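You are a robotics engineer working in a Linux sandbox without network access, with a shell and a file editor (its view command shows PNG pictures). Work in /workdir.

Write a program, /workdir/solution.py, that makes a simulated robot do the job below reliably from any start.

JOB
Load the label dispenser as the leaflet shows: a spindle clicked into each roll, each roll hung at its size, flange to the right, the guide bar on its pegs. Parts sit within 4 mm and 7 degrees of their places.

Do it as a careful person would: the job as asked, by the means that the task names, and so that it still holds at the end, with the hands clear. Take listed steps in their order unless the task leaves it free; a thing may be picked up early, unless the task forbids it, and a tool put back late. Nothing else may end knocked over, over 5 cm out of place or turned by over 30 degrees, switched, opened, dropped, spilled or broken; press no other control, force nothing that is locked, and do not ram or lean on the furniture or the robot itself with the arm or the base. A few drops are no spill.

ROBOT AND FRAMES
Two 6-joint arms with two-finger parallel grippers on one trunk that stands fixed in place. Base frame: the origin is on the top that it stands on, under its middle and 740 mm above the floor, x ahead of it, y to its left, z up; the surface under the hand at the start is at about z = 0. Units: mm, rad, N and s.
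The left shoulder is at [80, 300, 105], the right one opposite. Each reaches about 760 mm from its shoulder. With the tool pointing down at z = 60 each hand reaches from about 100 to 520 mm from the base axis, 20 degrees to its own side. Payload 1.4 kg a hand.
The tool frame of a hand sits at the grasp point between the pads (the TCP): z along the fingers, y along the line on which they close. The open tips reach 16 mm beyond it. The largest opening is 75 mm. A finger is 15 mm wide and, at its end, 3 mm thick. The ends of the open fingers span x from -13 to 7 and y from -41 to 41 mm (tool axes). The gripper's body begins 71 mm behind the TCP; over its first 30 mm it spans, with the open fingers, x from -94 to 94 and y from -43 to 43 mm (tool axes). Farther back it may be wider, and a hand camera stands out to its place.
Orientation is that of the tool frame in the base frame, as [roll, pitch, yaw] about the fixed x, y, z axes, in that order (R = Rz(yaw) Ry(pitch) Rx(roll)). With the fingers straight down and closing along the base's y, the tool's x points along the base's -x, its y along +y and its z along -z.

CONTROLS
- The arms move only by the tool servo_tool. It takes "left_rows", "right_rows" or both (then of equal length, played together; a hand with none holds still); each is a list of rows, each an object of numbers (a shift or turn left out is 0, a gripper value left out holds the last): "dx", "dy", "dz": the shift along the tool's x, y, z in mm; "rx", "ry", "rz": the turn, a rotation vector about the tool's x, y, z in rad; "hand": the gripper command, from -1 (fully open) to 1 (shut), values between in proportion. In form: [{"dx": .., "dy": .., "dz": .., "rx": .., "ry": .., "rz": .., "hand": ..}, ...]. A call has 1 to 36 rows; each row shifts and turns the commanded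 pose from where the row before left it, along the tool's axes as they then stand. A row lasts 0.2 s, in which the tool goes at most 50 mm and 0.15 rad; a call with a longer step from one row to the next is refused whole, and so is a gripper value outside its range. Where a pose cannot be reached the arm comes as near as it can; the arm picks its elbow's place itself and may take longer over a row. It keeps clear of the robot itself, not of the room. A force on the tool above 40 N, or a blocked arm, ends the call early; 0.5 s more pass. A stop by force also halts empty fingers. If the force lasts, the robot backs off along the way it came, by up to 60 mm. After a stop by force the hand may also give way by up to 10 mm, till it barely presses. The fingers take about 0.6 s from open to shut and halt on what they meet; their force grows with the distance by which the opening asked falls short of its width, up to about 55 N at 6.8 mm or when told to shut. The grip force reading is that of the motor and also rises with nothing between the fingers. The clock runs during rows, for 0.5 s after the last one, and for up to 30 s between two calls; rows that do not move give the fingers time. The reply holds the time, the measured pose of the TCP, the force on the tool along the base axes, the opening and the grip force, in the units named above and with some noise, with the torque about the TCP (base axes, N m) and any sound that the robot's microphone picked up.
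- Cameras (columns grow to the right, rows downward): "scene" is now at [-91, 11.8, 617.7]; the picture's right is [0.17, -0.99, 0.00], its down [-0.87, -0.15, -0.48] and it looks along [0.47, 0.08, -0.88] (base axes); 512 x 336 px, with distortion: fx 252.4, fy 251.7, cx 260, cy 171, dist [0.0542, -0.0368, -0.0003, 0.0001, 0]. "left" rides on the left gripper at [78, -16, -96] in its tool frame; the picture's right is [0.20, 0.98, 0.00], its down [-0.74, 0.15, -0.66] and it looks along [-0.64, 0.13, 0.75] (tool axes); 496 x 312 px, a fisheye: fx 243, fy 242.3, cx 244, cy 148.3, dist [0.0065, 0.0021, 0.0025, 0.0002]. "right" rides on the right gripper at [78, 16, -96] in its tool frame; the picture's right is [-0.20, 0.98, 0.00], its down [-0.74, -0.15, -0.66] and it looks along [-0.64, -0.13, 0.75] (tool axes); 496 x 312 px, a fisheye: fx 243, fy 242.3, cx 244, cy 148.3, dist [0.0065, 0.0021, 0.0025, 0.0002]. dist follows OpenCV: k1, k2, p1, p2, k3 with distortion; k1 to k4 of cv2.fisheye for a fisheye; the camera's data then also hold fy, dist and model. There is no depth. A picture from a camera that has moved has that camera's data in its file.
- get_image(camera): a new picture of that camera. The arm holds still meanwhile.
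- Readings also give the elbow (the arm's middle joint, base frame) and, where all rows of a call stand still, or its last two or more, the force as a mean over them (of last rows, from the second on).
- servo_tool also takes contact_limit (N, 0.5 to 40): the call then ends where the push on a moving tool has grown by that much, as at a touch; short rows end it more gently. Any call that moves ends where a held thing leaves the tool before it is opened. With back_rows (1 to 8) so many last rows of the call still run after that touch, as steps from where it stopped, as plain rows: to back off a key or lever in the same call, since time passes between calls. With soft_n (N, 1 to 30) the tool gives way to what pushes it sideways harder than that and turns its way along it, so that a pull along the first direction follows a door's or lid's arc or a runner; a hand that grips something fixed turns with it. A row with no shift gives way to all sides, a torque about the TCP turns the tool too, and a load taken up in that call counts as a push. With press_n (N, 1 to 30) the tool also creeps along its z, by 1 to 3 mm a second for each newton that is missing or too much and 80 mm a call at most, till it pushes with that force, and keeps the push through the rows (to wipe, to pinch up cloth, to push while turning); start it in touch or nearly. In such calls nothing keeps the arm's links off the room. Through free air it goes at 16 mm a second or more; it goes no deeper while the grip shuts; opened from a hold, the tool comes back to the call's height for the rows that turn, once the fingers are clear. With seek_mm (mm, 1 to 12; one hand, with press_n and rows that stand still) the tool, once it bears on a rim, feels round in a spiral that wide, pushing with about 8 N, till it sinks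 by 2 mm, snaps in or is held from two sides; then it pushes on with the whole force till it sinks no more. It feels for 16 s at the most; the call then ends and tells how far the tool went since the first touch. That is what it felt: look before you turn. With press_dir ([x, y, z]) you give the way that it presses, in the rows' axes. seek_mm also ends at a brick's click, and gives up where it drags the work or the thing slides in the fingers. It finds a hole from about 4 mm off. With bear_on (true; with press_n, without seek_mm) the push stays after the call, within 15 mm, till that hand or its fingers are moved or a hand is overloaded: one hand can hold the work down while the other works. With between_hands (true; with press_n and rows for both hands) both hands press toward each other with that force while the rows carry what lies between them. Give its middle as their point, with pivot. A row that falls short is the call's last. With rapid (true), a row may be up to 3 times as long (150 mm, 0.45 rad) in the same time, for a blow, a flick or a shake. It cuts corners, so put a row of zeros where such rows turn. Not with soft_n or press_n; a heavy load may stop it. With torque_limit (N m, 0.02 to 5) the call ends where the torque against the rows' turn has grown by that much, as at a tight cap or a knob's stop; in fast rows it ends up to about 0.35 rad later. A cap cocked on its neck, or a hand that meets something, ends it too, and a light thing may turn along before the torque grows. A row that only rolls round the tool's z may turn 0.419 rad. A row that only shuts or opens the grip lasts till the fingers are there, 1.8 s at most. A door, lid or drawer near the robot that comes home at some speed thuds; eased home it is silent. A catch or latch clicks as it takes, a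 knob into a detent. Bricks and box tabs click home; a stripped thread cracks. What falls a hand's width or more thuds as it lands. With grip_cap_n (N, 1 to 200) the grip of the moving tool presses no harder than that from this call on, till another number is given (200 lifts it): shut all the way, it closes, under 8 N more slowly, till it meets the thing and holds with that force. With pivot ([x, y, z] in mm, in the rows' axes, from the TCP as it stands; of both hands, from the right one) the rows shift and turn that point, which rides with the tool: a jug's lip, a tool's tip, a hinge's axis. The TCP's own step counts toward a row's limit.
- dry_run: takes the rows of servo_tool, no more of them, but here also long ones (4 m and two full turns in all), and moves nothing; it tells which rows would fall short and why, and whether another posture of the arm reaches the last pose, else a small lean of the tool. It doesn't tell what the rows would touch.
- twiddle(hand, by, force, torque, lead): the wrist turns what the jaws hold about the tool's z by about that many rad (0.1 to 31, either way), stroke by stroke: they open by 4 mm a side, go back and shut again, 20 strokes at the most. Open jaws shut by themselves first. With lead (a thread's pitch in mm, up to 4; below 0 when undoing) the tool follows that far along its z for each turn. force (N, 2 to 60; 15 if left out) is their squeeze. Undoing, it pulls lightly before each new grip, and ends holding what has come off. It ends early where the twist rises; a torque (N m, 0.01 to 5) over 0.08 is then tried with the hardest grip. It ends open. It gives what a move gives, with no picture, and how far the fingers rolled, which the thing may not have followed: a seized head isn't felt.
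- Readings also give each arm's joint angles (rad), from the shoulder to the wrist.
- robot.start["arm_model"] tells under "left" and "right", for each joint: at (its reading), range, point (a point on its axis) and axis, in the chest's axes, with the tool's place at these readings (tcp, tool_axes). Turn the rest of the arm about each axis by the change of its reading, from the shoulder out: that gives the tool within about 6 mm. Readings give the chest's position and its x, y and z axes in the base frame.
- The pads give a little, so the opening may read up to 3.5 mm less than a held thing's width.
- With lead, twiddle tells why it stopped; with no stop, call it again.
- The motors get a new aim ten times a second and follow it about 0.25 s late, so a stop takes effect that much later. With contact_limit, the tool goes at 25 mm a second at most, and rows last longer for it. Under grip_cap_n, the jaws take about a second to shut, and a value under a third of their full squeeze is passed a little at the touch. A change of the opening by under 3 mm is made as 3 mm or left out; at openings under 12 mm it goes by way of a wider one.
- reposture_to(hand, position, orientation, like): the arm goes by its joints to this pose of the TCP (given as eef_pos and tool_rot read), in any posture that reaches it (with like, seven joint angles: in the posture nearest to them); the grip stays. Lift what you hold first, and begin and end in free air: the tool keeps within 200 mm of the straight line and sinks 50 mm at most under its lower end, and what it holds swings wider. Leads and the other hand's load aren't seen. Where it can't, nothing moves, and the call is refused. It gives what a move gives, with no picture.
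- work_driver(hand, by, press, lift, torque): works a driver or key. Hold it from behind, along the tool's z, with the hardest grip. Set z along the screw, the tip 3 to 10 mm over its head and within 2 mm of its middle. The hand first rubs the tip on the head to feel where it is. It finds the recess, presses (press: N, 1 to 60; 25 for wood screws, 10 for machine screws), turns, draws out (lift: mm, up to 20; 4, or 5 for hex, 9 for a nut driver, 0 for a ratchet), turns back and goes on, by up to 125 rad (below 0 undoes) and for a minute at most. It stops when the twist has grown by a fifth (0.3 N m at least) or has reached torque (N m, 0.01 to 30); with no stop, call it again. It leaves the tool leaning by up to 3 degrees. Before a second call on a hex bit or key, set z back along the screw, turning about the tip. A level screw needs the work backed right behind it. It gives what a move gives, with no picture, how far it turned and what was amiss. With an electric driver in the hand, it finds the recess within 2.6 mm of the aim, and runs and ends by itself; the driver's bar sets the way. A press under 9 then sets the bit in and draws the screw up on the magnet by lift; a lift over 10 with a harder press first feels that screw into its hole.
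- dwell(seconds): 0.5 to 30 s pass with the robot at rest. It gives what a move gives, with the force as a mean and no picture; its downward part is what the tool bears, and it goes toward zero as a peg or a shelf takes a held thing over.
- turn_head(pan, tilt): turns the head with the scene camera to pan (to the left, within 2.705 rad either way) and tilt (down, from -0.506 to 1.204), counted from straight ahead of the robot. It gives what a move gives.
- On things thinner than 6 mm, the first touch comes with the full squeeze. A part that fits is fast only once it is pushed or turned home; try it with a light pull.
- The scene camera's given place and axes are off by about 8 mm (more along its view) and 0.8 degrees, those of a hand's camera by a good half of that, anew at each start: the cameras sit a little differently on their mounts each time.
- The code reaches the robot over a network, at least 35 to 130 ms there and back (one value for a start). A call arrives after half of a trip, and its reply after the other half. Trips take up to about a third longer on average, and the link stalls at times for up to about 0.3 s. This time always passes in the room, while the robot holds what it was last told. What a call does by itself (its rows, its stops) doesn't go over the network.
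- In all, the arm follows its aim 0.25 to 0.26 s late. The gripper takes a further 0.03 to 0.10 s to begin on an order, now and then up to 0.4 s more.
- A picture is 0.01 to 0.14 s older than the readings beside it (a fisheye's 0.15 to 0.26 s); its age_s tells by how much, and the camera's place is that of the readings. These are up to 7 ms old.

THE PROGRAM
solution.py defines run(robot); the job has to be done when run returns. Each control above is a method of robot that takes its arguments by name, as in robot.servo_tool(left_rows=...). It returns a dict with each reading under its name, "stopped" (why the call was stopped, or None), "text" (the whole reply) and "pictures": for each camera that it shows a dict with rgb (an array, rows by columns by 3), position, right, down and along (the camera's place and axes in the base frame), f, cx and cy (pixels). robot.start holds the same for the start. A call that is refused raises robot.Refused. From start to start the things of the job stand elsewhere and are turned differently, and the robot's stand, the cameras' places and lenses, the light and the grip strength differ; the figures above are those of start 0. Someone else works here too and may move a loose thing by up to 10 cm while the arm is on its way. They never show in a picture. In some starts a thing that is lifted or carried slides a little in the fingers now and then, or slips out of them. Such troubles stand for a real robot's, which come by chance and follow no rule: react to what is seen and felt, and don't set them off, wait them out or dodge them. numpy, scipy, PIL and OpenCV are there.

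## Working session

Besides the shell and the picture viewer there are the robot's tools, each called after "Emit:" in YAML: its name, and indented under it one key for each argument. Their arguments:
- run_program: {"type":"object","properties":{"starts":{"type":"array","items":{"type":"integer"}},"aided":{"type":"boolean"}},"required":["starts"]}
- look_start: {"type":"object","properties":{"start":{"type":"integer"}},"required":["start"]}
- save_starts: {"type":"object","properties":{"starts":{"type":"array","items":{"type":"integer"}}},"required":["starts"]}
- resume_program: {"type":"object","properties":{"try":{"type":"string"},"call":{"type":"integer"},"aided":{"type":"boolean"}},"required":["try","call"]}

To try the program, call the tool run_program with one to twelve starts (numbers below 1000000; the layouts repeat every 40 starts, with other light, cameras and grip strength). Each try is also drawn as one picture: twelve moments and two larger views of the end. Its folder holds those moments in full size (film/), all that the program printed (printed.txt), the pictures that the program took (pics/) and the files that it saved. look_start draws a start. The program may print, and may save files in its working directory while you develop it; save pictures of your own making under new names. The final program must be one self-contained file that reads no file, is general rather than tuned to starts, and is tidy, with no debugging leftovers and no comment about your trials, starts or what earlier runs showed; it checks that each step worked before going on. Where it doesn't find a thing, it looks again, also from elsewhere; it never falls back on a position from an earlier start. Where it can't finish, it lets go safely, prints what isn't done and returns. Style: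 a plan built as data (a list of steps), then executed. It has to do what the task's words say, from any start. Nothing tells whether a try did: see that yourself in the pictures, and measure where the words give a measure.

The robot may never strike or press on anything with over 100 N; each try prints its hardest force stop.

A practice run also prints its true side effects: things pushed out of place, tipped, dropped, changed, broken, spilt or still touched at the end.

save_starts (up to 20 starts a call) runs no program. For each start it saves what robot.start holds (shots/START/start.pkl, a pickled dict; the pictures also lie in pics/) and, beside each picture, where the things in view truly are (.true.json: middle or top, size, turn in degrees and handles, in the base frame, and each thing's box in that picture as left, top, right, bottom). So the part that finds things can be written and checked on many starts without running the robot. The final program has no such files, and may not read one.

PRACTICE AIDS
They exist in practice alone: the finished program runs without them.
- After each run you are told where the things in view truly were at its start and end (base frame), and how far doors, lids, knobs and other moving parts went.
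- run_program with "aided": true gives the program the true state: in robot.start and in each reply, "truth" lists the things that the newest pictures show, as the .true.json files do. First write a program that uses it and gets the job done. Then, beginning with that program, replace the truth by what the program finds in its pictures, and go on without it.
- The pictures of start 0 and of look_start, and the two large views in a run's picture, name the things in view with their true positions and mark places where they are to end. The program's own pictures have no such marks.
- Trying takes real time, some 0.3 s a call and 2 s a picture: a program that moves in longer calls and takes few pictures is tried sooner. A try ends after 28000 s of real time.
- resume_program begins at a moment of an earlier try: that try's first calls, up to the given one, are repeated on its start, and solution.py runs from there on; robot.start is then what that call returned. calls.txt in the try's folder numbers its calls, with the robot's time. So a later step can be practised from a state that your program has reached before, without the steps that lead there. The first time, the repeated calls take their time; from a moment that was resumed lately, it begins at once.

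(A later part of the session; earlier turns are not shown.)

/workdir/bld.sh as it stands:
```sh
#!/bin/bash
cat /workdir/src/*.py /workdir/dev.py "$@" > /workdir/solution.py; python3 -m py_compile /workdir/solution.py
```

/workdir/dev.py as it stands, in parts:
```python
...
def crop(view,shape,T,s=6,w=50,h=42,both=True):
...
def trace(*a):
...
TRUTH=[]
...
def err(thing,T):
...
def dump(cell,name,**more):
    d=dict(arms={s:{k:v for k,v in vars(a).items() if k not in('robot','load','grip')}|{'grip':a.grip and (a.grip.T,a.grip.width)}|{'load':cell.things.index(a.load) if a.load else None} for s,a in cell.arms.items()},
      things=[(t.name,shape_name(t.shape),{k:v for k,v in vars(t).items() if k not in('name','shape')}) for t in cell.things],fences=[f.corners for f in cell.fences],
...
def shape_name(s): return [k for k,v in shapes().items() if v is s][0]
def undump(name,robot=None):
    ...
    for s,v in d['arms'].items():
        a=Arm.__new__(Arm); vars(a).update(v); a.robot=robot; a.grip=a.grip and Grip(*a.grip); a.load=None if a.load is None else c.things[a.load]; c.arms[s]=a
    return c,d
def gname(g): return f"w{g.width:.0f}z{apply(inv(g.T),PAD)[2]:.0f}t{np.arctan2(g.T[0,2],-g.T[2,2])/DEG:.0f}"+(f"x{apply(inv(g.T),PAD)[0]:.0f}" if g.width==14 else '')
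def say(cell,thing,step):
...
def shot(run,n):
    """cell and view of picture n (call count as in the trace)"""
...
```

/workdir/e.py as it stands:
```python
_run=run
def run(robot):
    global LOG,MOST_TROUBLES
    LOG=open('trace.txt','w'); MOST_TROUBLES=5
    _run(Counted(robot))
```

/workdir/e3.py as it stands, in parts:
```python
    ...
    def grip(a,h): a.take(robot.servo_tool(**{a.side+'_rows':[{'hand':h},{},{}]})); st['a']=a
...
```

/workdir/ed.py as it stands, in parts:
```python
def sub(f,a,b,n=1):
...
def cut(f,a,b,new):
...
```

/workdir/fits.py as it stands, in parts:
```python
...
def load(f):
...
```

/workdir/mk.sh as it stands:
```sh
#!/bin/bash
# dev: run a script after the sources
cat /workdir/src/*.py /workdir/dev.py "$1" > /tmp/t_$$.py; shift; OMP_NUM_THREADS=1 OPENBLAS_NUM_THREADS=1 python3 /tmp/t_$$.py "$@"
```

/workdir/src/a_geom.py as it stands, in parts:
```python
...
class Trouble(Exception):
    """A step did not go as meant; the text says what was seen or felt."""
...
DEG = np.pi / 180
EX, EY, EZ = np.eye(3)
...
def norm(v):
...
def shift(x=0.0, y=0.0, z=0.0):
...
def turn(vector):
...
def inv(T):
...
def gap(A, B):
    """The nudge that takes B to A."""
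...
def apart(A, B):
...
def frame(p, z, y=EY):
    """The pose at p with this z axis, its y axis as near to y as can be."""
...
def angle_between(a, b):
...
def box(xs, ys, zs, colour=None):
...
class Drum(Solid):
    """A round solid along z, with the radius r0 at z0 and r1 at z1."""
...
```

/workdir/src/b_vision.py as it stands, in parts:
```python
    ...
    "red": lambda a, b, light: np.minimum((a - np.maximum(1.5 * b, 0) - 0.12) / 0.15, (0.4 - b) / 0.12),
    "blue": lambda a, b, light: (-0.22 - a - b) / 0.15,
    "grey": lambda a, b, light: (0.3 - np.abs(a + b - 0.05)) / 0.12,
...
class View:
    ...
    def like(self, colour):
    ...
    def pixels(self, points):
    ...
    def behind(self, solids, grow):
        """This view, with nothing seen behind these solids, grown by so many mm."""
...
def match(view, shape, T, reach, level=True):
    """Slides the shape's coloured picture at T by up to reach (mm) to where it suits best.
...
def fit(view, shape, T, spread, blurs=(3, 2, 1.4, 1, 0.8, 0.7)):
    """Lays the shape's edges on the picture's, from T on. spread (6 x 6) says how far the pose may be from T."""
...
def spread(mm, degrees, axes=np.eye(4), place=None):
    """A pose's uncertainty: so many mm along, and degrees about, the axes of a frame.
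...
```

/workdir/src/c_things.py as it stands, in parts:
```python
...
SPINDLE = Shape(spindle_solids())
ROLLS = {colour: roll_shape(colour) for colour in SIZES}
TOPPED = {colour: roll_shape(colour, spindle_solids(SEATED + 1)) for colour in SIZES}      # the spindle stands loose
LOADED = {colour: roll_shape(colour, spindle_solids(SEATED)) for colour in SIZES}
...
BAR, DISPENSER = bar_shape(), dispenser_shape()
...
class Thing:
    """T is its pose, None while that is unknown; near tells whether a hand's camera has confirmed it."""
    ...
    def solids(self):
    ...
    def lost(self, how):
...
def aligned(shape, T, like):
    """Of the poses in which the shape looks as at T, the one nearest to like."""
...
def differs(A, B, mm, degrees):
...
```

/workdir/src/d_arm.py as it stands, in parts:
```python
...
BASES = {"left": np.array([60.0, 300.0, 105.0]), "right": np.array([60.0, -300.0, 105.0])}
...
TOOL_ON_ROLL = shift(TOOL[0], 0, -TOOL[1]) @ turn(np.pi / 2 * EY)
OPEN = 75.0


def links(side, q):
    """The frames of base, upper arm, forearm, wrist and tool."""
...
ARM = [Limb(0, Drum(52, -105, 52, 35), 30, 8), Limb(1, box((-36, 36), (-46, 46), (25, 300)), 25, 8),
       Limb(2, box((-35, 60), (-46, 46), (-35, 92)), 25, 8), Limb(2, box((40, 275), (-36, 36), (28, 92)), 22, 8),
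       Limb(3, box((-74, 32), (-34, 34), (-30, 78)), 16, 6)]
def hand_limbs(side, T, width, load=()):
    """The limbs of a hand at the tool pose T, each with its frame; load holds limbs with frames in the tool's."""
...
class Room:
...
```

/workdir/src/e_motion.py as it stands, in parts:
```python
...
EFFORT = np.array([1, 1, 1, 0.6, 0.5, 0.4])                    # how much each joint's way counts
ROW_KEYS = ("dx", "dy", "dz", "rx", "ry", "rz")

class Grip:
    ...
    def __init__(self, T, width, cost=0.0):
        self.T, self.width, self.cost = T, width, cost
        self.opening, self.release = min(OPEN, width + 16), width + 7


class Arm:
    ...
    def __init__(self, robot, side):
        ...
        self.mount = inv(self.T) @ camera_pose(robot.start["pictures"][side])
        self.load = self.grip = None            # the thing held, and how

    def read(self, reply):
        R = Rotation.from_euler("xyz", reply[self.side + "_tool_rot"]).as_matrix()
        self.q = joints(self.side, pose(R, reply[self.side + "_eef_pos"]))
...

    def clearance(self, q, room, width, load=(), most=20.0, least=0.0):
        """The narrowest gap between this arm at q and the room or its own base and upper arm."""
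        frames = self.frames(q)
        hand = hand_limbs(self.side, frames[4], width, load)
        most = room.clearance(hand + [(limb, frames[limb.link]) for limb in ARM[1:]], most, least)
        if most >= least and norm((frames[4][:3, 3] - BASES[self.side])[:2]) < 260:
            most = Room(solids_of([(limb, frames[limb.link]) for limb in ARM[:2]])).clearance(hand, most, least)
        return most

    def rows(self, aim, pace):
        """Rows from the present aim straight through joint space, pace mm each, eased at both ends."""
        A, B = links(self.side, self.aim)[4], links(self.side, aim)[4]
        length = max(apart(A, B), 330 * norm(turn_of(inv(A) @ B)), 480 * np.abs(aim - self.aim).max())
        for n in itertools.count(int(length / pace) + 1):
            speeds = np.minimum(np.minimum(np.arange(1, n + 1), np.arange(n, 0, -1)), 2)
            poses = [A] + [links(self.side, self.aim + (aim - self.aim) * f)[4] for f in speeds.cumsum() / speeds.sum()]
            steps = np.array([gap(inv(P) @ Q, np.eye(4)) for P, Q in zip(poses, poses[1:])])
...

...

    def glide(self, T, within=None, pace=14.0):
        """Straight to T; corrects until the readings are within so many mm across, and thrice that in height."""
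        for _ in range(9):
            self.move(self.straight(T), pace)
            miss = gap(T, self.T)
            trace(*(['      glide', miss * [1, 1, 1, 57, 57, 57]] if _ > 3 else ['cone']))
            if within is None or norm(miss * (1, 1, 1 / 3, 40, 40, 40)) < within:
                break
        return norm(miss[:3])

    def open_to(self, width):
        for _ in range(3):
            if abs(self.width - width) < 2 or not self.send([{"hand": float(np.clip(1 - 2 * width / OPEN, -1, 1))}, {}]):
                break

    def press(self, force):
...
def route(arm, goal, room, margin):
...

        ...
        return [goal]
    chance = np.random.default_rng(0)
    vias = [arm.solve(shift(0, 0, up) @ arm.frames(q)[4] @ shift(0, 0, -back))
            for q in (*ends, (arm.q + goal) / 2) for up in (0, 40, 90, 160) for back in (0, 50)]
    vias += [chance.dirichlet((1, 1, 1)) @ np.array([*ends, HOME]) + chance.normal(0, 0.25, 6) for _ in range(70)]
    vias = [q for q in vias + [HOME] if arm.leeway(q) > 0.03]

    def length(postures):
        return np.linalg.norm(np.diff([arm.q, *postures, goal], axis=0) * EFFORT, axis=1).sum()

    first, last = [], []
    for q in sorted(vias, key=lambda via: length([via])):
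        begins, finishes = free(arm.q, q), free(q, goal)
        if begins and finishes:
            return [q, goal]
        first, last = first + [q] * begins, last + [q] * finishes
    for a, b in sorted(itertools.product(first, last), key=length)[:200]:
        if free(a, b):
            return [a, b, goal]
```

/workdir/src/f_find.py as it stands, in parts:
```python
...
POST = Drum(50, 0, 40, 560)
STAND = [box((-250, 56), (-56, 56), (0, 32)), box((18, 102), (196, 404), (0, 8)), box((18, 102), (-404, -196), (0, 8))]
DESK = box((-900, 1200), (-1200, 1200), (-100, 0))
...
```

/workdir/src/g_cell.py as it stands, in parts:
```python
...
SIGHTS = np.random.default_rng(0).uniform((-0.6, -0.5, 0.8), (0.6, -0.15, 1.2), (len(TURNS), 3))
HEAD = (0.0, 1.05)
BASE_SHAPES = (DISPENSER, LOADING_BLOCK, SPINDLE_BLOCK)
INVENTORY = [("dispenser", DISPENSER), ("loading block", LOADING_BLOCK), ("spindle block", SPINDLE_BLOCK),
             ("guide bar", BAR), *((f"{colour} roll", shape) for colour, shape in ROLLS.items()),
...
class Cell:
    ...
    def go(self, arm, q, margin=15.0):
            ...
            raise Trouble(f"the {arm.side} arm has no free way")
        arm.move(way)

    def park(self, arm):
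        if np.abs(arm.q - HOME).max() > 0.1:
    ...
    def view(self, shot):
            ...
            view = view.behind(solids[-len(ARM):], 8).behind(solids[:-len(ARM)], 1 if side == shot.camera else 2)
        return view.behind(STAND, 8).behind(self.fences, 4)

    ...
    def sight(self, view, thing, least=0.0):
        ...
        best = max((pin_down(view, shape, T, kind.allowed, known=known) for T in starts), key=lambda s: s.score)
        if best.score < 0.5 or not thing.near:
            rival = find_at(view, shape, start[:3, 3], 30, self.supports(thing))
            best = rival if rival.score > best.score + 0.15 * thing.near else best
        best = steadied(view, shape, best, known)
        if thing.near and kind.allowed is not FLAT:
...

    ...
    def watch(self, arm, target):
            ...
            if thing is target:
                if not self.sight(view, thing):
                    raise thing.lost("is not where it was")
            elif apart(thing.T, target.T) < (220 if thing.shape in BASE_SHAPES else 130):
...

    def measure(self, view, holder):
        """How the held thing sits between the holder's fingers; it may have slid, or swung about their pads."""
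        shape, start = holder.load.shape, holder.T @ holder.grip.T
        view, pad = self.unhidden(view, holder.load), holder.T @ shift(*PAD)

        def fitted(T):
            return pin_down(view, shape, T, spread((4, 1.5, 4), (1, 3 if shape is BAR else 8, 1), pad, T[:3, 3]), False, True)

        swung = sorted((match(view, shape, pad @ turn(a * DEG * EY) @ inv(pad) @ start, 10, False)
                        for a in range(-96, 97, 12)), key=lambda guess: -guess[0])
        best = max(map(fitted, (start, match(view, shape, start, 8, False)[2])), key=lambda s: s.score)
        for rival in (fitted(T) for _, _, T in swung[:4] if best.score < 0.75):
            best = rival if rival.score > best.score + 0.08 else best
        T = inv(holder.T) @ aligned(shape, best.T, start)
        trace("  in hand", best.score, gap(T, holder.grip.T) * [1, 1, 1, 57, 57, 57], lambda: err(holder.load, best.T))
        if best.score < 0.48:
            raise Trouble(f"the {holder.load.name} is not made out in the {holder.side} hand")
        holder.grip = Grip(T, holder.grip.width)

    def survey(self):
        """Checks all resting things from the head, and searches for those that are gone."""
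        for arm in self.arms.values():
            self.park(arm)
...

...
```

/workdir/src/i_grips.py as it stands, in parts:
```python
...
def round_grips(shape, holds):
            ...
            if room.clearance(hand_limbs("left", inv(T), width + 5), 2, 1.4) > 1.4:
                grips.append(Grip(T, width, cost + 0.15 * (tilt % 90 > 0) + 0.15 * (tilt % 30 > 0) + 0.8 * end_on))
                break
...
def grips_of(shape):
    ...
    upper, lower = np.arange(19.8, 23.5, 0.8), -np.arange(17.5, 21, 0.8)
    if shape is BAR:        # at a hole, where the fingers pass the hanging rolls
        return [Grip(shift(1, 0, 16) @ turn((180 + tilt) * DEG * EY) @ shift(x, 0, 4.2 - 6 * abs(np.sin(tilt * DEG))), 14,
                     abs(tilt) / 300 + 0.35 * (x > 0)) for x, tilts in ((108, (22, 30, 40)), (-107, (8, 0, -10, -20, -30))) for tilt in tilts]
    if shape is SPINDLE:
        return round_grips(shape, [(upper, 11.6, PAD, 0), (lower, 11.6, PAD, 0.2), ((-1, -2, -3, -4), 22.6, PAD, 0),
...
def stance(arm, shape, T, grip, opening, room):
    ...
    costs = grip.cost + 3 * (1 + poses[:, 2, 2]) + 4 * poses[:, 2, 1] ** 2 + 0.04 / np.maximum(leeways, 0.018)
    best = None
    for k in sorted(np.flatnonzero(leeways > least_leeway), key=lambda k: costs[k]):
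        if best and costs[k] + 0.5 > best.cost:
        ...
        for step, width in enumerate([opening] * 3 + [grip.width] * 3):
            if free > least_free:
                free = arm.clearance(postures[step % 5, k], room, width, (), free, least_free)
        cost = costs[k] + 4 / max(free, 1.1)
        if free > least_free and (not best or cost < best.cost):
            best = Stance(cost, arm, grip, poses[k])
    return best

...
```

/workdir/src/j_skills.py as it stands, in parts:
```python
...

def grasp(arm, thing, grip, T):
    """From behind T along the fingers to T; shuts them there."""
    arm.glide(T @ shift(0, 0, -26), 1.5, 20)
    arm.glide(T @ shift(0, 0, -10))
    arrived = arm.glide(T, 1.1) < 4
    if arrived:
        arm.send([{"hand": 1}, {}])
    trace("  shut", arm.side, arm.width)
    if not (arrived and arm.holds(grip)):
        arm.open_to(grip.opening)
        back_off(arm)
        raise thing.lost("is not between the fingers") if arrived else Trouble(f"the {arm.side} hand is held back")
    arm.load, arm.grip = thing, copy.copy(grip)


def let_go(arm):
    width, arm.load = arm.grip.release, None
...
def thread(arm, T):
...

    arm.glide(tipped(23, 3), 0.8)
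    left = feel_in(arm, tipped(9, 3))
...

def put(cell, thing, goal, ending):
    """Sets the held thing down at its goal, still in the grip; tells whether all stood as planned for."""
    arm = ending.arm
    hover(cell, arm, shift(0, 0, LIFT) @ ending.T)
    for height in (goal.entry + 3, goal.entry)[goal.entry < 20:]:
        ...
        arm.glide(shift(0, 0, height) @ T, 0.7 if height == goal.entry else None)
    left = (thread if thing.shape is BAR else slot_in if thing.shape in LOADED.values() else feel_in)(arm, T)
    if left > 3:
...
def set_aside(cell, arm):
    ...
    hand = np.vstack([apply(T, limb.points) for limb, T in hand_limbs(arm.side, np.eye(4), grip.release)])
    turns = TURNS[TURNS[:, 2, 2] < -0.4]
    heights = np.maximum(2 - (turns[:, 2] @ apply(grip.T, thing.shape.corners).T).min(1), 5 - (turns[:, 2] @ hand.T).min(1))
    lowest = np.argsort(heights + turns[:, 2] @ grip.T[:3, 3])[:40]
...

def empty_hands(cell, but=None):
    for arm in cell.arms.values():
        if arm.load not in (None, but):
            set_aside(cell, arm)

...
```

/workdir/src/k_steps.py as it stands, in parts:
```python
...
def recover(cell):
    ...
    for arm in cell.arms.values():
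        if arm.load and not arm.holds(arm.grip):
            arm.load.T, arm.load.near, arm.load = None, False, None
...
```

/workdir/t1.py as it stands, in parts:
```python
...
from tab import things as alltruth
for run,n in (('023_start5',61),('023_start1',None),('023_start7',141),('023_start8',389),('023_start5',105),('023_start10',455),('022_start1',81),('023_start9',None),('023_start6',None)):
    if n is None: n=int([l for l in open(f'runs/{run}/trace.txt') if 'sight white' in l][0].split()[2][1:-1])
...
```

```bash
cd /workdir; cat ed.py; cp -r src src_024; cat > p.py <<'E'
from ed import *
# --- robot's own bases
sub('d','''OPEN = 75.0
''','''PLATES = {side: box((18, 102), (base[1] - 104, base[1] + 104), (0, 8)) for side, base in BASES.items()}
OPEN = 75.0
''')
cut('e','    def clearance(self, q','    def rows(','''    def clearance(self, q, room, width, load=(), most=20.0, least=0.0):
        """The narrowest gap between this arm at q and the room or the robot."""
        frames = self.frames(q)
        limbs = hand_limbs(self.side, frames[4], width, load) + [(limb, frames[limb.link]) for limb in ARM[1:]]
        return self.crowding(frames, width, load, room.clearance(limbs, most, least), least)

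    def crowding(self, frames, width, load=(), most=20.0, least=0.0):
        """The narrowest gap between the hand and the bases and upper arms, with the other arm at home."""
        for side, base in BASES.items():
            if most >= least and norm((frames[4][:3, 3] - base)[:2]) < 270:
                near = frames if side == self.side else links(side, HOME)
                room = Room([PLATES[side], *solids_of([(limb, near[limb.link]) for limb in ARM[:2]])])
                most = room.clearance(hand_limbs(self.side, frames[4], width, load), most, least)
        return most

''')
sub('e','''        self.load = self.grip = None            # the thing held, and how
''','''        self.load = self.grip = None            # the thing held, and how
        self.fumbles, self.balks = 0, []        # troubles since it was grasped; tool poses that were not got to
        self.trail = []                         # postures passed
''')
sub('e','''        self.T, self.width, self.cost = T, width, cost
''','''        self.T, self.width, self.cost = T, width, cost
        self.anchor = T                         # where the thing is expected between the fingers
''')
cut('e','    def glide(','    def open_to','''    def glide(self, T, within=None, pace=14.0):
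        """Straight to T; corrects until the readings are within so many mm across, and thrice that in height."""
        for tries in range(9):
            self.move(self.straight(T), pace)
            miss = norm(gap(T, self.T) * (1, 1, 1 / 3, 40, 40, 40))
            trace(*(['      glide', gap(T, self.T) * [1, 1, 1, 57, 57, 57]] if tries > 3 else ['cone']))
            if within is None or miss < within:
                return
            if tries > 1 and apart(T, self.T) > 7:
                break
        if apart(T, self.T) > 4.5:
            self.balks.append(T)
            raise Trouble(f"the {self.side} hand is held back")

''')
cut('e','    chance = np.random.default_rng(0)',None,'''    vias = [arm.solve(shift(0, 0, up) @ arm.frames(q)[4] @ shift(0, 0, -back))
            for q in (*ends, (arm.q + goal) / 2) for up in (0, 40, 90, 160) for back in (0, 50)]
    vias += [CHANCE.dirichlet((0.5, 0.5, 0.5)) @ np.array([*ends, HOME]) + CHANCE.normal(0, 0.3, 6) for _ in range(120)]

    def length(postures):
        return np.linalg.norm(np.diff(postures, axis=0) * EFFORT, axis=1).sum()

    vias = sorted((q for q in [*vias, *arm.trail[-4:], HOME] if arm.leeway(q) > 0.03), key=lambda q: length([arm.q, q, goal]))
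    trees = [[arm.q]], [[goal]]         # free paths from either end
    for via, breadth in [(via, breadth) for breadth in (0, 4) for via in vias]:
        paths = [tree[:1] + sorted(tree[1:], key=lambda path: length([path[-1], via]))[:breadth] for tree in trees]
        paths = [next((path + [via] for path in near if free(path[-1], via)), None) for near in paths]
        if all(paths):
            return paths[0][1:] + paths[1][-2::-1]
        for tree, path in zip(trees, paths):
            tree += [path] * bool(path)


''')
sub('e','''ROW_KEYS = (''','''CHANCE = np.random.default_rng(0)
ROW_KEYS = (''')
sub('g','''        arm.move(way)

    def park''','''        arm.trail += [arm.q, *way[:-1]]
        arm.move(way)

    def park''')
sub('f','''STAND = [box((-250, 56), (-56, 56), (0, 32)), box((18, 102), (196, 404), (0, 8)), box((18, 102), (-404, -196), (0, 8))]''',
'''STAND = [Drum(52, 0, 50, 28), box((-250, 0), (-45, 45), (0, 32)), *PLATES.values()]''')
sub('g','view.behind(STAND, 8)','view.behind(STAND, 4)')
# --- stances
sub('i','''    best = None
    for k in sorted(np.flatnonzero(leeways''','''    for balk in arm.balks:
        costs += 5 * np.exp(-(((poses - balk)[:, :3] / (0.6, 0.6, 0.6, 50)) ** 2).sum((1, 2)))
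    best = None
    for k in sorted(np.flatnonzero(leeways''')
sub('i','''        cost = costs[k] + 4 / max(free, 1.1)
        if free > least_free and (not best or cost < best.cost):
            best = Stance(cost, arm, grip, poses[k])
''','''        if free > least_free:
            shyness = 0.4 * (18 - arm.crowding(arm.frames(postures[0, k]), opening, (), 18))   # the robot keeps off itself
            best = best_of([best, Stance(costs[k] + 4 / max(free, 1.1) + shyness, arm, grip, poses[k])])
''')
sub('i','0.8 * end_on','1.8 * end_on')
# --- sight
sub('g','''        if best.score < 0.5 or not thing.near:
            rival = find_at(view, shape, start[:3, 3], 30, self.supports(thing))
            best = rival if rival.score > best.score + 0.15 * thing.near else best
''','''        if best.score < 0.5 or not thing.near or shape is BAR:
            rival = find_at(view, shape, start[:3, 3], 90 if shape is BAR else 30, self.supports(thing))
            best = rival if rival.score > best.score + (0.04 if shape is BAR else 0.15) * thing.near else best
''')
sub('g','''                if not self.sight(view, thing):
                    raise''','''                if not (arm.load and self.shown(view, thing) < HIDDEN) and not self.sight(view, thing):
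                    raise''')
sub('g','HEAD = (0.0, 1.05)\n','HEAD = (0.0, 1.05)\nHIDDEN = 0.25           # of a thing that shows less, nothing can be told\n')
cut('g','    def measure(','    def survey','''    def measure(self, view, holder):
        """How the held thing sits between the holder's fingers; it may have slid, or swung about their pads."""
        shape, anchor = holder.load.shape, holder.grip.anchor
        view, pad, start = self.unhidden(view, holder.load), holder.T @ shift(*PAD), holder.T @ anchor
        slide, swing = (2.5, 1.5) if shape is BAR else (4, 8)       # little of the bar is in view

        def fitted(T, degrees):
            return pin_down(view, shape, T, spread((slide, 1.5, slide), (1, degrees, 1), pad, T[:3, 3]), False, True)

        swung = sorted((match(view, shape, pad @ turn(a * DEG * EY) @ inv(pad) @ start, 10, False)
                        for a in range(-96, 97, 12)), key=lambda guess: -guess[0])
        best = max((fitted(T, swing) for T in (start, match(view, shape, start, 8, False)[2])), key=lambda s: s.score)
        for rival in (fitted(T, 8) for _, _, T in swung[:4] if best.score < 0.75):
            best = rival if rival.score > best.score + 0.08 else best
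        T = inv(holder.T) @ aligned(shape, best.T, start)
        trace("  in hand", best.score, gap(T, anchor) * [1, 1, 1, 57, 57, 57], lambda: err(holder.load, best.T))
        if best.score < 0.48:
            raise Trouble(f"the {holder.load.name} is not made out in the {holder.side} hand")
        holder.grip = Grip(T, holder.grip.width)
        holder.grip.anchor = frame(T[:3, 3] * (1, 0, 1), T[:3, 2] * (1, 0, 1)) if differs(T, anchor, 6, 5) else anchor

''')
# --- skills
cut('j','def grasp(','def let_go','''def grasp(arm, thing, grip, T):
    """From behind T along the fingers to T; shuts them there."""
    arm.glide(T @ shift(0, 0, -26), 1.5, 20)
    arm.glide(T @ shift(0, 0, -10))
    arm.glide(T, 1.1)
    arm.send([{"hand": 1}, {}])
    trace("  shut", arm.side, arm.width)
    if not arm.holds(grip):
        arm.open_to(grip.opening)
        back_off(arm)
        raise thing.lost("is not between the fingers")
    arm.load, arm.grip, arm.fumbles = thing, copy.copy(grip), 0


''')
cut('j','    arm.glide(tipped(23, 3), 0.8)','def put(','''    arm.glide(tipped(23, 2), 0.8)
    rise = next((rise for rise in (2, -1.5) if feel_in(arm, tipped(9, rise)) < 3), None)    # too steep, it jams
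    if rise is None:
        return arm.T[2, 3] - T[2, 3]
    swings = []
    for swing, dip in ((0, 2), (1.6, 2), (-1.6, 2), (1.6, 2), (-2.4, 4), (2.4, 4), (-2, 4), (2, 4)):
        arm.move([arm.solve(tipped(9, rise - dip, swing))], pace=2)
        swings.append((swing, gap(arm.T, T)[5] / DEG))
        trace("   swept", swings[-1], gap(arm.T, T)[:3])
        if len(swings) > 2:
            told, done = np.abs(np.subtract(*swings[-2:]))
            if told - done > 1.5:
                arm.glide(tipped(9, rise - dip))
                return lower(arm, tipped(0, rise - dip))
    return 18


''')
cut('j','    arm = ending.arm\n','    left = (thread','''    arm, above = ending.arm, shift(0, 0, LIFT) @ ending.T
    hover(cell, arm, above)
    if cell.shown(cell.watch(arm, goal.base), goal.base) < HIDDEN:
        cell.peer(arm, goal.base.T[:3, 3], 190)
        cell.watch(arm, goal.base)
        hover(cell, arm, above)
    for height in (goal.entry + 3, goal.entry)[goal.entry < 20:]:
        T = aligned(thing.shape, goal.pose(), arm.T @ arm.grip.T) @ inv(arm.grip.T)
        if differs(T, ending.T, 6, 5):
            return False
        arm.glide(shift(0, 0, height) @ T, 0.7 if height == goal.entry else None)
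        if height > goal.entry:
            cell.watch(arm, goal.base)
''')
sub('j','''    turns = TURNS[TURNS[:, 2, 2] < -0.4]
''','''    resting_turns = [(spin @ turn(tilt * DEG * EY) @ twist @ inv(grip.T))[:3, :3] for spin in SPINS
                     for tilt, _ in RESTS[thing.shape] for twist in spins_of(thing.shape, 6)]
    turns = np.vstack([resting_turns, TURNS])
    turns = turns[turns[:, 2, 2] < -0.4]
''')
sub('j','''        if arm.load not in (None, but):
            set_aside''','''        if arm.load and (arm.load is not but or arm.fumbles > 1):
            set_aside''')
sub('j','''def empty_hands(cell, but=None):
''','''def empty_hands(cell, but=None):
    """Lays down all but one thing, and that too if its grip has brought troubles."""
''')
sub('k','''        if arm.load and not arm.holds(arm.grip):''','''        arm.fumbles += 1
        if arm.load and not arm.holds(arm.grip):''')
E
python3 p.py; sed -i "s/{'grip':a.grip and (a.grip.T,a.grip.width)}/{'grip':a.grip and (a.grip.T,a.grip.width),'anchor':a.grip and a.grip.anchor}/; s/a=Arm.__new__(Arm); vars(a).update(v); a.robot=robot; a.grip=a.grip and Grip(\*a.grip);/a=Arm.__new__(Arm); vars(a).update(dict(fumbles=0,balks=[],trail=[])|v); a.robot=robot; a.grip=a.grip and Grip(*a.grip); a.grip and setattr(a.grip,'anchor',v.get('anchor',a.grip.T));/" dev.py; tail -30 src/e_motion.py; cat dry.py
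```

```text
def sub(f,a,b,n=1):
    f=f if '.' in f else [x for x in __import__('glob').glob('/workdir/src/*.py') if x.split('/')[-1][0]==f][0]
    s=open(f).read(); assert a in s,(f,a); open(f,'w').write(s.replace(a,b) if n==0 else s.replace(a,b,n))
def cut(f,a,b,new):
    f=f if '.' in f else [x for x in __import__('glob').glob('/workdir/src/*.py') if x.split('/')[-1][0]==f][0]
    s=open(f).read(); i=s.index(a); j=s.index(b,i) if b else len(s); open(f,'w').write(s[:i]+new+s[j:])

    def free(a, b):
        n = int(np.abs(a - b).max() / 0.03) + 2
        for f in sorted(range(1, n + 1), key=lambda k: -(k & -k)):
            q = a + (b - a) * f / n
            need = min(margin, *(g + 70 * np.abs(q - end).max() for g, end in zip(gaps, ends)))
            if arm.clearance(q, room, width, load, need + 0.1, need) < need:
                return False
        return True

    if free(*ends):
        return [goal]
    vias = [arm.solve(shift(0, 0, up) @ arm.frames(q)[4] @ shift(0, 0, -back))
            for q in (*ends, (arm.q + goal) / 2) for up in (0, 40, 90, 160) for back in (0, 50)]
    vias += [CHANCE.dirichlet((0.5, 0.5, 0.5)) @ np.array([*ends, HOME]) + CHANCE.normal(0, 0.3, 6) for _ in range(120)]

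    def length(postures):
        return np.linalg.norm(np.diff(postures, axis=0) * EFFORT, axis=1).sum()

    vias = sorted((q for q in [*vias, *arm.trail[-4:], HOME] if arm.leeway(q) > 0.03), key=lambda q: length([arm.q, q, goal]))
    trees = [[arm.q]], [[goal]]         # free paths from either end
    for via, breadth in [(via, breadth) for breadth in (0, 4) for via in vias]:
        paths = [tree[:1] + sorted(tree[1:], key=lambda path: length([path[-1], via]))[:breadth] for tree in trees]
        paths = [next((path + [via] for path in near if free(path[-1], via)), None) for near in paths]
        if all(paths):
            return paths[0][1:] + paths[1][-2::-1]
        for tree, path in zip(trees, paths):
            tree += [path] * bool(path)


exec(open('/workdir/pl.py').read())
def dry(c,thing,goal):
    out=[]
    for _ in range(8):
        step=Planner(c,thing,goal).next_step()
        if step is None: out.append(f'FAIL({len(ways_to_take(c,thing)) if not c.holder(thing) else "held"})'); break
        out.append(say(c,thing,step))
        try:
            if isinstance(step,Meeting):
                g=step.giver; t=c.other(g); c.park(t); c.go(g,step.posture); t.open_to(step.taken.opening); T=g.T@step.between; c.go(t,t.solve(T@shift(0,0,-BACK))); t.glide(T); t.open_to(step.taken.width); t.load,t.grip=thing,step.taken; let_go(g); c.park(g)
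            elif not c.holder(thing):
                a=step.arm; a.open_to(step.grip.opening); hover(c,a,step.T@shift(0,0,-BACK)); a.glide(step.T); a.open_to(step.grip.width); a.load,a.grip=thing,step.grip; a.glide(shift(0,0,LIFT)@a.T)
            else:
                a=step.arm; hover(c,a,shift(0,0,LIFT)@step.T); a.glide(step.T); thing.T=a.T@a.grip.T; let_go(a); break
        except Trouble as e: out.append('FAIL '+str(e)); break
    for a in c.arms.values(): a.load=None; a.move([HOME])
    thing.T=goal.pose(); return ' > '.join(out)
for i in map(int,sys.argv[1:]):
    c=layout(i); t0=time.time(); print('==',i)
    LB=c['loading block']; D=c['dispenser']
    for k,colour in enumerate(ROLLS):
        r=c[colour+' roll']; holes=good_holes(c) or print("NO HOLES") or HOLES
        free=[h for h in holes if all(norm((t.T-LB.T@h)[:2,3])>59 for t in c.things if t.shape in ROLLS.values() and t is not r)] or holes
        if not is_seated(c,colour): print(' roll',dry(c,r,Goal(LB,free[0],8)),round(time.time()-t0))
        r.T=frame(r.T[:3,3],EZ)
        s=c['spindle']; print(' spin',round(s.T[2,2],1),dry(c,s,Goal(r,shift(0,0,5),40)),round(time.time()-t0)); c.things.remove(s); r.shape=LOADED[colour]
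        print(' hang',dry(c,r,Goal(D,SLOTS[colour],42)),round(time.time()-t0))
    print(' bar',dry(c,c['guide bar'],Goal(D,ON_PEGS,34)),round(time.time()-t0))
```

```bash
cd /workdir; cp dry.out dry_old.out; (nohup ./mk.sh dry.py $(seq 0 39) > dry.out 2>&1 &); cat > t.py <<'E'
c,_=undump('runs/024_start7/cell_454.pkl'); a=c.arms['left']
other=c.other(a); room=c.room(extra=other.solids()+CLUTTER)
for k in range(3):
    t=time.time(); r=route(a,HOME,room,15); print(r and len(r),time.time()-t)
c,v=shot('024_start7',445); b=c['guide bar']; c.search(v,[b]); print(b.T[:3,3],b.T[:3,0])
print(say(c,b,Planner(c,b,Goal(c['dispenser'],ON_PEGS,34)).next_step()))
for n in (451,454):
    c,v=shot('024_start7',n); b=c['guide bar']; c.sight(v,b)
c,v=shot('023_start8',389); b=c['blue roll']; print(b.T, [ (t.name,t.T[:3,3]) for t in c.things if t.shape is SPINDLE and t.T is not None])
T=b.T
for sh in (TOPPED['blue'],SPINDLE):
    f=fit(v,sh,T,LOOSE,(1.5,1,.8,.7)); print(f.support,f.seen,match(v,sh,f.T,0)[:2],f.T[:3,3])
cv2.imwrite('v/a.png',np.hstack([crop(v,TOPPED['blue'],T,8,30,25),cv2.resize(((np.vstack([v.like(k)[tuple(slice(x-h,x+h) for x,h in zip(v.pixels(T[:3,3]).round().astype(int)[::-1],(25,30)))] for k in('blue','orange')])+1)*127).astype(np.uint8),None,fx=8,fy=8,interpolation=0)[...,None].repeat(3,2)]))
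E
./mk.sh t.py
```

```text
3 0.965623140335083
None 1.6734087467193604
3 1.142289638519287
[68.92 40.29  7.16] [0.18 0.98 0.  ]
NOWAY
[0s c0 p0]   sight guide bar 0.42 [ 81.39 106.12   5.42] 0 
[0s c0 p0]   sight guide bar 0.83 [69.69 42.82  5.92] 0 
[[ -1.    -0.03   0.   341.55]
 [  0.03  -1.    -0.   246.77]
 [  0.    -0.     1.    27.54]
 [  0.     0.     0.     1.  ]] [('spindle', array([340.98, 246.84,  29.97]))]
0.6981902145522803 1.0 (745.604248046875, 0.2342912256717682) [338.89 246.87  25.83]
0.7043837839325019 1.0 (714.0455932617188, 0.4809964597225189) [343.06 248.24  26.38]
```

View /workdir/v/a.png

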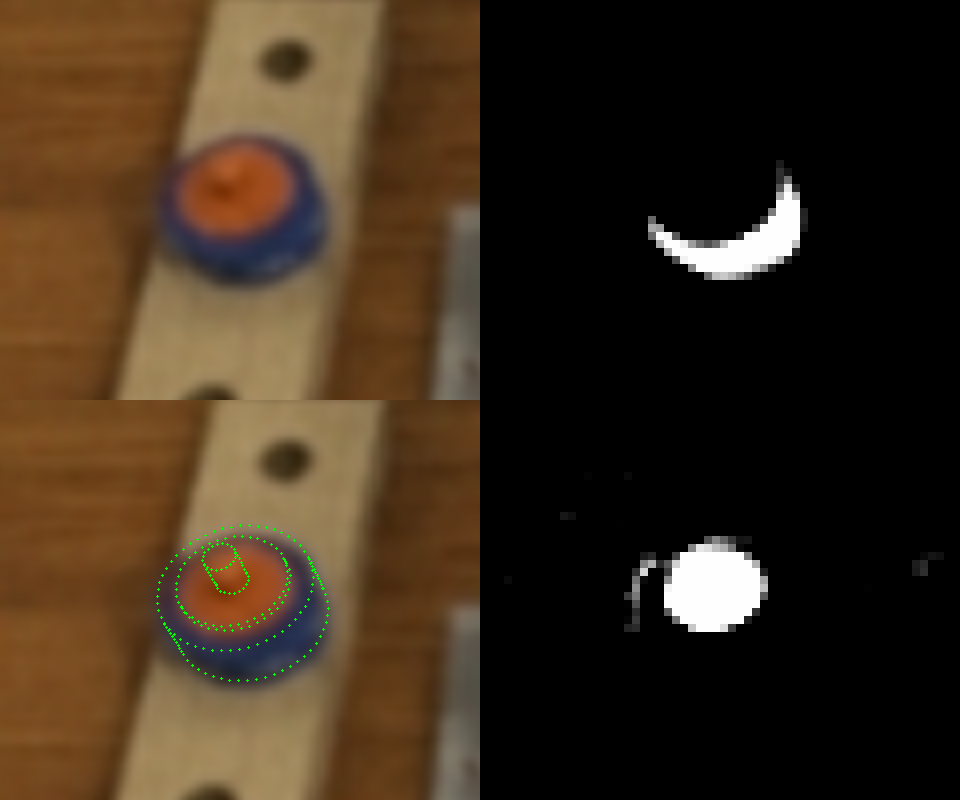

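```bash
cd /workdir; cat > t.py <<'E'
c,v=shot('023_start8',389); u=v.pixels(c['blue roll'].T[:3,3]).round().astype(int)
for k in range(3): print(v.tones[k][u[1]-13:u[1]+13,u[0]].round(2)); 
for k in range(3): print(v.tones[k][u[1]-3,u[0]-13:u[0]+13].round(2)); 
c,v=shot('024_start7',445); b=c['guide bar']; c.search(v,[b])
room=c.room(b)
for a in c.arms.values():
  for g in grips_of(BAR):
    for sp in spins_of(BAR):
        T=b.T@sp@inv(g.T); qs=a.solve(np.array([T,T@shift(0,0,-BACK),shift(0,0,LIFT)@T]))
        if a.leeway(qs).min()>-0.2: print(a.side,gname(g),T[:3,3],a.leeway(qs),[round(a.clearance(q,room,30,(),30,-99)) for q in qs],[round(a.crowding(a.frames(q),30,(),30,-99)) for q in qs])
E
./mk.sh t.py
```

```text
[ 0.13  0.13  0.13  0.13  0.16  0.32  0.44  0.55  0.62  0.66  0.71  0.71  0.7   0.68  0.65  0.61  0.53  0.4   0.13 -0.14 -0.23 -0.19 -0.05  0.07  0.1   0.13]
[ 0.28  0.28  0.27  0.21  0.12  0.09  0.17  0.41  0.65  0.83  0.99  0.96  0.88  0.84  0.79  0.56  0.24 -0.13 -0.43 -0.49 -0.46 -0.38 -0.25 -0.03  0.12  0.2 ]
[ 0.53  0.51  0.5   0.48  0.35  0.03  0.09  0.09  0.04 -0.02 -0.13 -0.13 -0.1  -0.06 -0.03 -0.01 -0.05 -0.29 -0.43 -0.42 -0.48 -0.52 -0.52 -0.22  0.19  0.34]
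[0.41 0.4  0.37 0.35 0.36 0.44 0.51 0.59 0.64 0.65 0.63 0.63 0.66 0.71 0.69 0.65 0.64 0.61 0.51 0.36 0.19 0.05 0.06 0.09 0.12 0.14]
[ 0.64  0.53  0.31  0.04 -0.09 -0.03  0.18  0.41  0.62  0.77  0.75  0.69  0.8   0.99  0.9   0.75  0.66  0.5   0.19 -0.1  -0.31 -0.25 -0.05  0.1   0.21  0.26]
[-0.29 -0.31 -0.34 -0.4  -0.41 -0.27 -0.13 -0.1  -0.14 -0.14 -0.07 -0.01 -0.05 -0.13 -0.07 -0.01  0.01  0.01  0.02 -0.09 -0.32 -0.25  0.12  0.34  0.37  0.35]
left w14z5t-22x-109 [ 89.77 151.38  20.71] [0.39 0.44 0.5 ] [-26, -27, -19] [-26, -27, -19]
left w14z6t-30x-110 [ 90.15 153.42  20.62] [0.31 0.42 0.54] [-29, -28, -25] [-29, -28, -25]
left w14z6t-40x-111 [ 90.59 155.76  20.02] [0.22 0.31 0.46] [-29, -28, -28] [-29, -28, -28]
left w14z4t-8x108 [ 49.37 -63.68  19.5 ] [0.63 0.43 0.41] [-42, -41, -41] [30, 30, 30]
left w14z3t0x108 [ 48.96 -65.88  18.68] [0.44 0.22 0.22] [-45, -45, -45] [30, 30, 30]
left w14z3t10x110 [ 48.45 -68.6   19.3 ] [ 0.18 -0.09 -0.05] [-48, -49, -45] [30, 30, 30]
left w14z4t20x111 [ 89.83 151.73  20.  ] [-0.18  0.1  -0.16] [-30, -35, -22] [-30, -35, -22]
left w14z4t30x112 [ 90.29 154.14  19.62] [0.12 0.1  0.15] [-38, -40, -32] [-38, -40, -32]
right w14z5t-22x-109 [ 48.02 -70.86  20.12] [0.55 0.65 0.68] [-40, -25, -39] [30, 25, 30]
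right w14z6t-30x-110 [ 47.64 -72.89  20.02] [0.43 0.55 0.63] [-31, -5, -30] [29, 11, 30]
right w14z6t-40x-111 [ 47.2  -75.23  19.41] [0.27 0.38 0.49] [-15, -1, -14] [7, -1, 28]
right w14z4t-8x108 [ 88.42 144.21  20.05] [0.43 0.23 0.19] [-23, -14, -17] [9, 17, 9]
```

```bash
cd /workdir; cat > t.py <<'E'
c,v=shot('024_start7',445); b=c['guide bar']; c.search(v,[b]); T0=b.T
def mids(rolls):
    return [Grip(shift(1, 0, 16) @ turn((180 + tilt) * DEG * EY) @ shift(x, 0, 4.2 - 6 * abs(np.sin(tilt * DEG))), 14, abs(tilt)/300+abs(x)/200) for x in range(-100,101,25) for tilt in range(-45,46,15)]
G=mids(0)
room=c.room(b)
L=sorted(filter(None,(stance(a,BAR,b.T,g,g.opening,room) for a in c.arms.values() for g in G)),key=lambda s:s.cost)
print([say(c,b,s) for s in L])
E
./mk.sh t.py; grep -c == dry.out;  grep FAIL dry.out
```

```text
['take L w14z3t0x-98 tilt0 c5.8']
0
```

```bash
cd /workdir; cat > p.py <<'E'
from ed import *
sub('b','''    "blue": lambda a, b, light: (-0.22 - a - b) / 0.15,''','''    "blue": lambda a, b, light: np.maximum((-0.22 - a - b) / 0.15, np.minimum((a - b - 0.15) / 0.1, 0)),''')
cut('i','    if shape is BAR:  ','    if shape is SPINDLE:','''    if shape is BAR:        # best at a hole, where the fingers pass the hanging rolls
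        holds = [(108, tilt, 0.35) for tilt in (22, 30, 40)] + [(-107, tilt, 0) for tilt in (8, 0, -10, -20, -30)]
        holds += itertools.product(range(-102, 103, 34), range(-45, 46, 15), [1.5])
        return [Grip(shift(1, 0, 16) @ turn((180 + tilt) * DEG * EY) @ shift(x, 0, 4.2 - 6 * abs(np.sin(tilt * DEG))),
                     2 * BAR_SIDE, cost + abs(tilt) / 300) for x, tilt, cost in holds]
''')
sub('i','2 * BAR_SIDE','14')
E
python3 p.py; ls -t *.py | head -30; cat pl.py; cat dry.out | head; grep -c == dry.out
```

```text
p.py
t.py
dev.py
solution.py
x1.py
t1.py
t0.py
dry.py
tplot.py
tones.py
e.py
r.py
pl.py
mock.py
x.py
e7.py
ed.py
sv.py
y.py
e6.py
e5.py
e4.py
old_vision.py
fits.py
fg.py
top.py
e3.py
cal.py
fitd.py
cam.py
exec(open('/workdir/mock.py').read())
sys.path.insert(0,'/workdir')
from tab import things as alltruth
def layout(i):
    """true poses; the lean directions come from the saved scene picture"""
    f=f'/workdir/lay/{i}.pkl'
    r=Mock(i)
    if os.path.exists(f): c=undump(f,r)[0]
    else:
        c=Cell(r); sh=Shot('scene',r.start['pictures']['scene'],{s:(a.q,75) for s,a in c.arms.items()}); c.fences=fences(c.view(sh)); c.fences[1]=box((-400,900),(640,900),(0,900))
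        c.things=[]; rolls=list(ROLLS); T=alltruth(i)
        for t in T:
            P=shift(*t['centre'])@turn(t['yaw']*DEG*EZ); n=t['name']
            if n=='dispenser base': c.things.append(Thing('dispenser',DISPENSER,P@shift(0,12.5,-32)))
            if 'block' in n: c.things.append(Thing(n,LOADING_BLOCK if n[0]=='l' else SPINDLE_BLOCK,P@shift(0,0,-9)@turn(np.pi/2*EZ)))
            if n=='guide bar': c.things.append(Thing(n,BAR,P))
            if 'cone' in n: c.things.append(Thing(n,CONE if 'holder' in n else DISH,P))
        for t in T:
            p=np.array(t['centre'],float); n=t['name']
            if n=='label roll':
                k=rolls.pop(0); B=Room(c.solids()); opts=[frame(p,heading(a,t['tilt']*DEG)) for a in around(72)]
                P=max(opts,key=lambda P:B.clearance([(l,P) for l in limbs_of(ROLLS[k])],99,-99)); c.things.append(Thing(k+' roll',ROLLS[k],P))
            if n=='roll spindle':
                w=c.view(sh); opts=[frame(p,heading(a,t['tilt']*DEG)) for a in around(36)]
                P=max(opts,key=lambda P:match(w,SPINDLE,P,25)[0]); c.things.append(Thing('spindle',SPINDLE,P))
        os.makedirs('/workdir/lay',exist_ok=True); dump(c,f)
    for a in c.arms.values(): a.friction=np.zeros(6); a.move([HOME])
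    for t in c.things: t.near=True
    return c
== 0
 spin 0.4 take R w12z23t-60 tilt9 c0.9 > put R w12z23t-60 tilt60 c2.2 0
 hang take L w12z23t15 tilt15 c1.1 > pass>R w56z1t75 c3.2 > put R w56z1t75 tilt15 c1.2 2
 roll take L w56z3t-15 tilt15 c2.1 > put L w56z3t-15 tilt15 c2.1 3
 spin 0.4 take R w12z23t-60 tilt7 c0.9 > put R w12z23t-60 tilt60 c2.2 3
 hang take L w12z22t0 tilt0 c0.7 > pass>R w56z3t90 c2.8 > put R w56z3t90 tilt15 c1.4 5
 spin 0.4 take R w12z23t-60 tilt12 c1.3 > put R w12z23t-60 tilt60 c2.2 5
 hang take L w12z22t0 tilt0 c0.8 > pass>R w56z3t90 c2.8 > put R w56z3t90 tilt0 c0.9 7
 bar take R w14z4t20x111 tilt20 c3.0 > put R w14z4t20x111 tilt20 c3.1 7
== 1
12
```

```bash
cd /workdir; cat t0.py t1.py
```

```text
from ed import *
cut('j','def slot_in','def thread','''def slot_in(arm, T):
    """Lowers a roll between its walls, then with its plain face close by one of them, so that the flange passes the other."""
    axis, above = (T @ arm.grip.T)[:3, 2], None
    for height, aside in ((33, 1.0), (20, -1.7), (0, 0)):
        if above:
            arm.glide(pose(None, above * EZ + aside * axis) @ T, pace=6)
        left, above = lower(arm, pose(None, height * EZ + aside * axis) @ T), height
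        if left > 3:
            break
    return left + height


''')
sub('c','''        self.near, self.sought = False, True
''','''        self.near, self.sought = False, not self.near
''')
sub('j','''        cell.watch(step.arm, *cell.subjects)''','''        with suppress(Trouble):
            cell.watch(step.arm, *cell.subjects)''')
sub('g','''        if thing.sought:
            return False
        if self.shown(view, thing) < 0.5 or (near and self.carries(self["dispenser"], old)):
''','''        if thing.sought or self.carries(self["dispenser"], old):
            return not thing.sought
        if self.shown(view, thing) < 0.5:
''')
sub('g','''            for place in spots(view, kind.colour, kind.size, 20):
                score, T, _ = find_at(view, shape, place, 0.55 * kind.size, others)
''','''            sightings = [find_at(view, shape, place, 0.55 * kind.size, others) for place in spots(view, kind.colour, kind.size, 20)]
            sightings += [pin_down(view, shape, T, kind.allowed, known=True) for T in letdowns if shape in LOADED.values()]
            for score, T, _ in sightings:
''')
sub('k','''    cell.inspect(dispenser, parts)
''','''    cell.inspect(dispenser, parts)
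    for part in parts:
        cell.subjects = (part,)
        cell.confirm(part)
''')
# fresh search on saved head pictures
sys.path.insert(0,'/workdir')
from tab import things as alltruth
for run,n in (('023_start5',61),('023_start1',None),('023_start7',141),('023_start8',389),('023_start5',105),('023_start10',455),('022_start1',81),('023_start9',None),('023_start6',None)):
    if n is None: n=int([l for l in open(f'runs/{run}/trace.txt') if 'sight white' in l][0].split()[2][1:-1])
    c,v=shot(run,n); t0=time.time(); D=c['dispenser']
    hung=[t for t in c.things if t.shape in LOADED.values()]
    c.things=[D]+[Thing(*e) for e in INVENTORY[1:]]
    for h in hung: c[h.name].shape=h.shape
    c.tally()
    print('==',run,n); c.search(v,c.things[1:]); print([(shape_name(t.shape),None) for t in c.things if t.T is None],[shape_name(t.shape) for t in c.things[4:7]],round(time.time()-t0,1))
```

```bash
cd /workdir; cat > hs.py <<'E'
# fresh head search on the first survey picture of saved runs, against the true start places
from tab import things as alltruth
for d in sorted(sum((glob.glob(f'runs/{r}_start*') for r in sys.argv[1:]),[])):
    run=d.split('/')[1]; i=int(run.split('start')[1])%40
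    L=[l for l in open(d+'/trace.txt') if 'sight white' in l]
    if not L: continue
    c,v=shot(run,int(L[0].split()[2][1:-1])); t0=time.time()
    c.things=[c['dispenser']]+[Thing(*e) for e in INVENTORY[1:]]
    tr=trace; trace=lambda *a:None; c.search(v,c.things[1:]); trace=tr
    TRUTH[:]=alltruth(i); out=[]
    for t in c.things[1:]:
        if t.T is None: out.append(t.name+' NONE'); continue
        e=err(t,t.T)
        if e:
            x=np.array(e.split('[')[1].split(']')[0].split(),float); tilt=float(e.split('t')[-1])
            if norm(x)>9 or abs(tilt-angle_between(t.T[:3,2],EZ)/DEG)>12: out.append(f"{t.name} {e} vs {angle_between(t.T[:3,2],EZ)/DEG:.0f}")
    print(run,round(time.time()-t0),out,[shape_name(t.shape) for t in c.things[4:7] if t.shape not in ROLLS.values()],flush=True)
E
./mk.sh hs.py 023 024; cat > t.py <<'E'
for run,n in (('023_start7',141),('023_start8',389),('023_start5',105),('023_start10',455)):
    c,v=shot(run,n); t0=time.time(); D=c['dispenser']
    hung=[t for t in c.things if t.shape in LOADED.values()]
    c.things=[D]+[Thing(*e) for e in INVENTORY[1:]]
    for h in hung: c[h.name].shape=h.shape
    c.tally()
    print('==',run,n); c.search(v,c.things[1:]); print([(shape_name(t.shape),None) for t in c.things if t.T is None],[shape_name(t.shape) for t in c.things[4:7]],round(time.time()-t0,1))
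E
./mk.sh t.py
```

```text
023_start1 7 ['cone dish err [-5.9  7.5 -0.7] t0 vs 0'] []
023_start10 7 ['cone dish err [-93.8   0.1  -0.7] t0 vs 0'] []
023_start5 7 ['spindle err [-8.8  1.   4. ] t67 vs 107', 'cone holder err [  19.  -242.7    0.1] t0 vs 0', 'cone dish NONE'] []
023_start6 7 ['black roll err [-9.6 -2.2  5. ] t0 vs 22'] []
023_start7 7 [] []
023_start8 6 ['black roll err [-8.1  0.6  0. ] t0 vs 26', 'spindle err [-15.3   6.7   6.5] t67 vs 124'] []
023_start9 6 ['black roll err [ 3.4  4.1 -7.3] t39 vs 27'] []
024_start2 7 [] []
024_start5 7 ['spindle err [-6.3  5.4 -4.5] t67 vs 50', 'cone holder err [  18.8 -242.     0. ] t0 vs 0', 'cone dish NONE'] []
024_start6 8 ['black roll err [-8.2 -2.6  4. ] t0 vs 22'] []
024_start7 7 [] []
024_start8 6 ['black roll err [-8.1  0.6  0.1] t0 vs 27', 'spindle err [-14.9   7.    6.1] t67 vs 123'] []
== 023_start7 141
[0s c0 p0]   sight white roll 0.71 [334.45 262.89  27.95] 0 
[0s c0 p0]   sight black roll 0.76 [278.11 245.11  27.99] 0 
[0s c0 p0]   sight blue roll 0.74 [177.02 254.09  27.9 ] 0 
[0s c0 p0]   sight spindle 0.76 [ 149.95 -183.71   27.99] 0 
[0s c0 p0]   sight spindle 0.68 [ 228.52 -168.77   27.99] 0 
[] ['Twhite', 'black', 'blue'] 6.6
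== 023_start8 389
[0s c0 p0]   sight black roll 0.66 [326.11  52.37  27.93] 90 
[0s c0 p0]   sight blue roll 0.55 [337.32 245.25  27.95] 0 
[('Lwhite', None)] ['Lwhite', 'Lblack', 'Tblue'] 7.6
== 023_start5 105
[0s c0 p0]   sight white roll 0.72 [270.86 242.8   28.01] 0 
[0s c0 p0]   sight black roll 0.61 [370.91  67.94   9.89] 0 
[0s c0 p0]   sight blue roll 0.77 [154.79 271.17  25.4 ] 31 
[0s c0 p0]   sight spindle 0.78 [ 310.   -268.36   14.61] 66 
[0s c0 p0]   sight spindle 0.54 [ 258.07 -199.72   28.  ] 0 
[('CONE', None), ('DISH', None)] ['Twhite', 'black', 'blue'] 7.3
== 023_start10 455
[0s c0 p0]   sight black roll 0.71 [337.77 -85.74  27.59] 99 
[0s c0 p0]   sight blue roll 0.71 [ 336.24 -156.99   28.01] 90 
[('Lwhite', None)] ['Lwhite', 'Lblack', 'Lblue'] 6.8
```

```bash
cd /workdir; sleep 200; grep -c == dry.out; grep -c pass dry.out dry_old.out; grep -B12 FAIL dry.out | grep -e == -e FAIL; ./bld.sh e.py
```

```text
40
dry.out:109
dry_old.out:104
```

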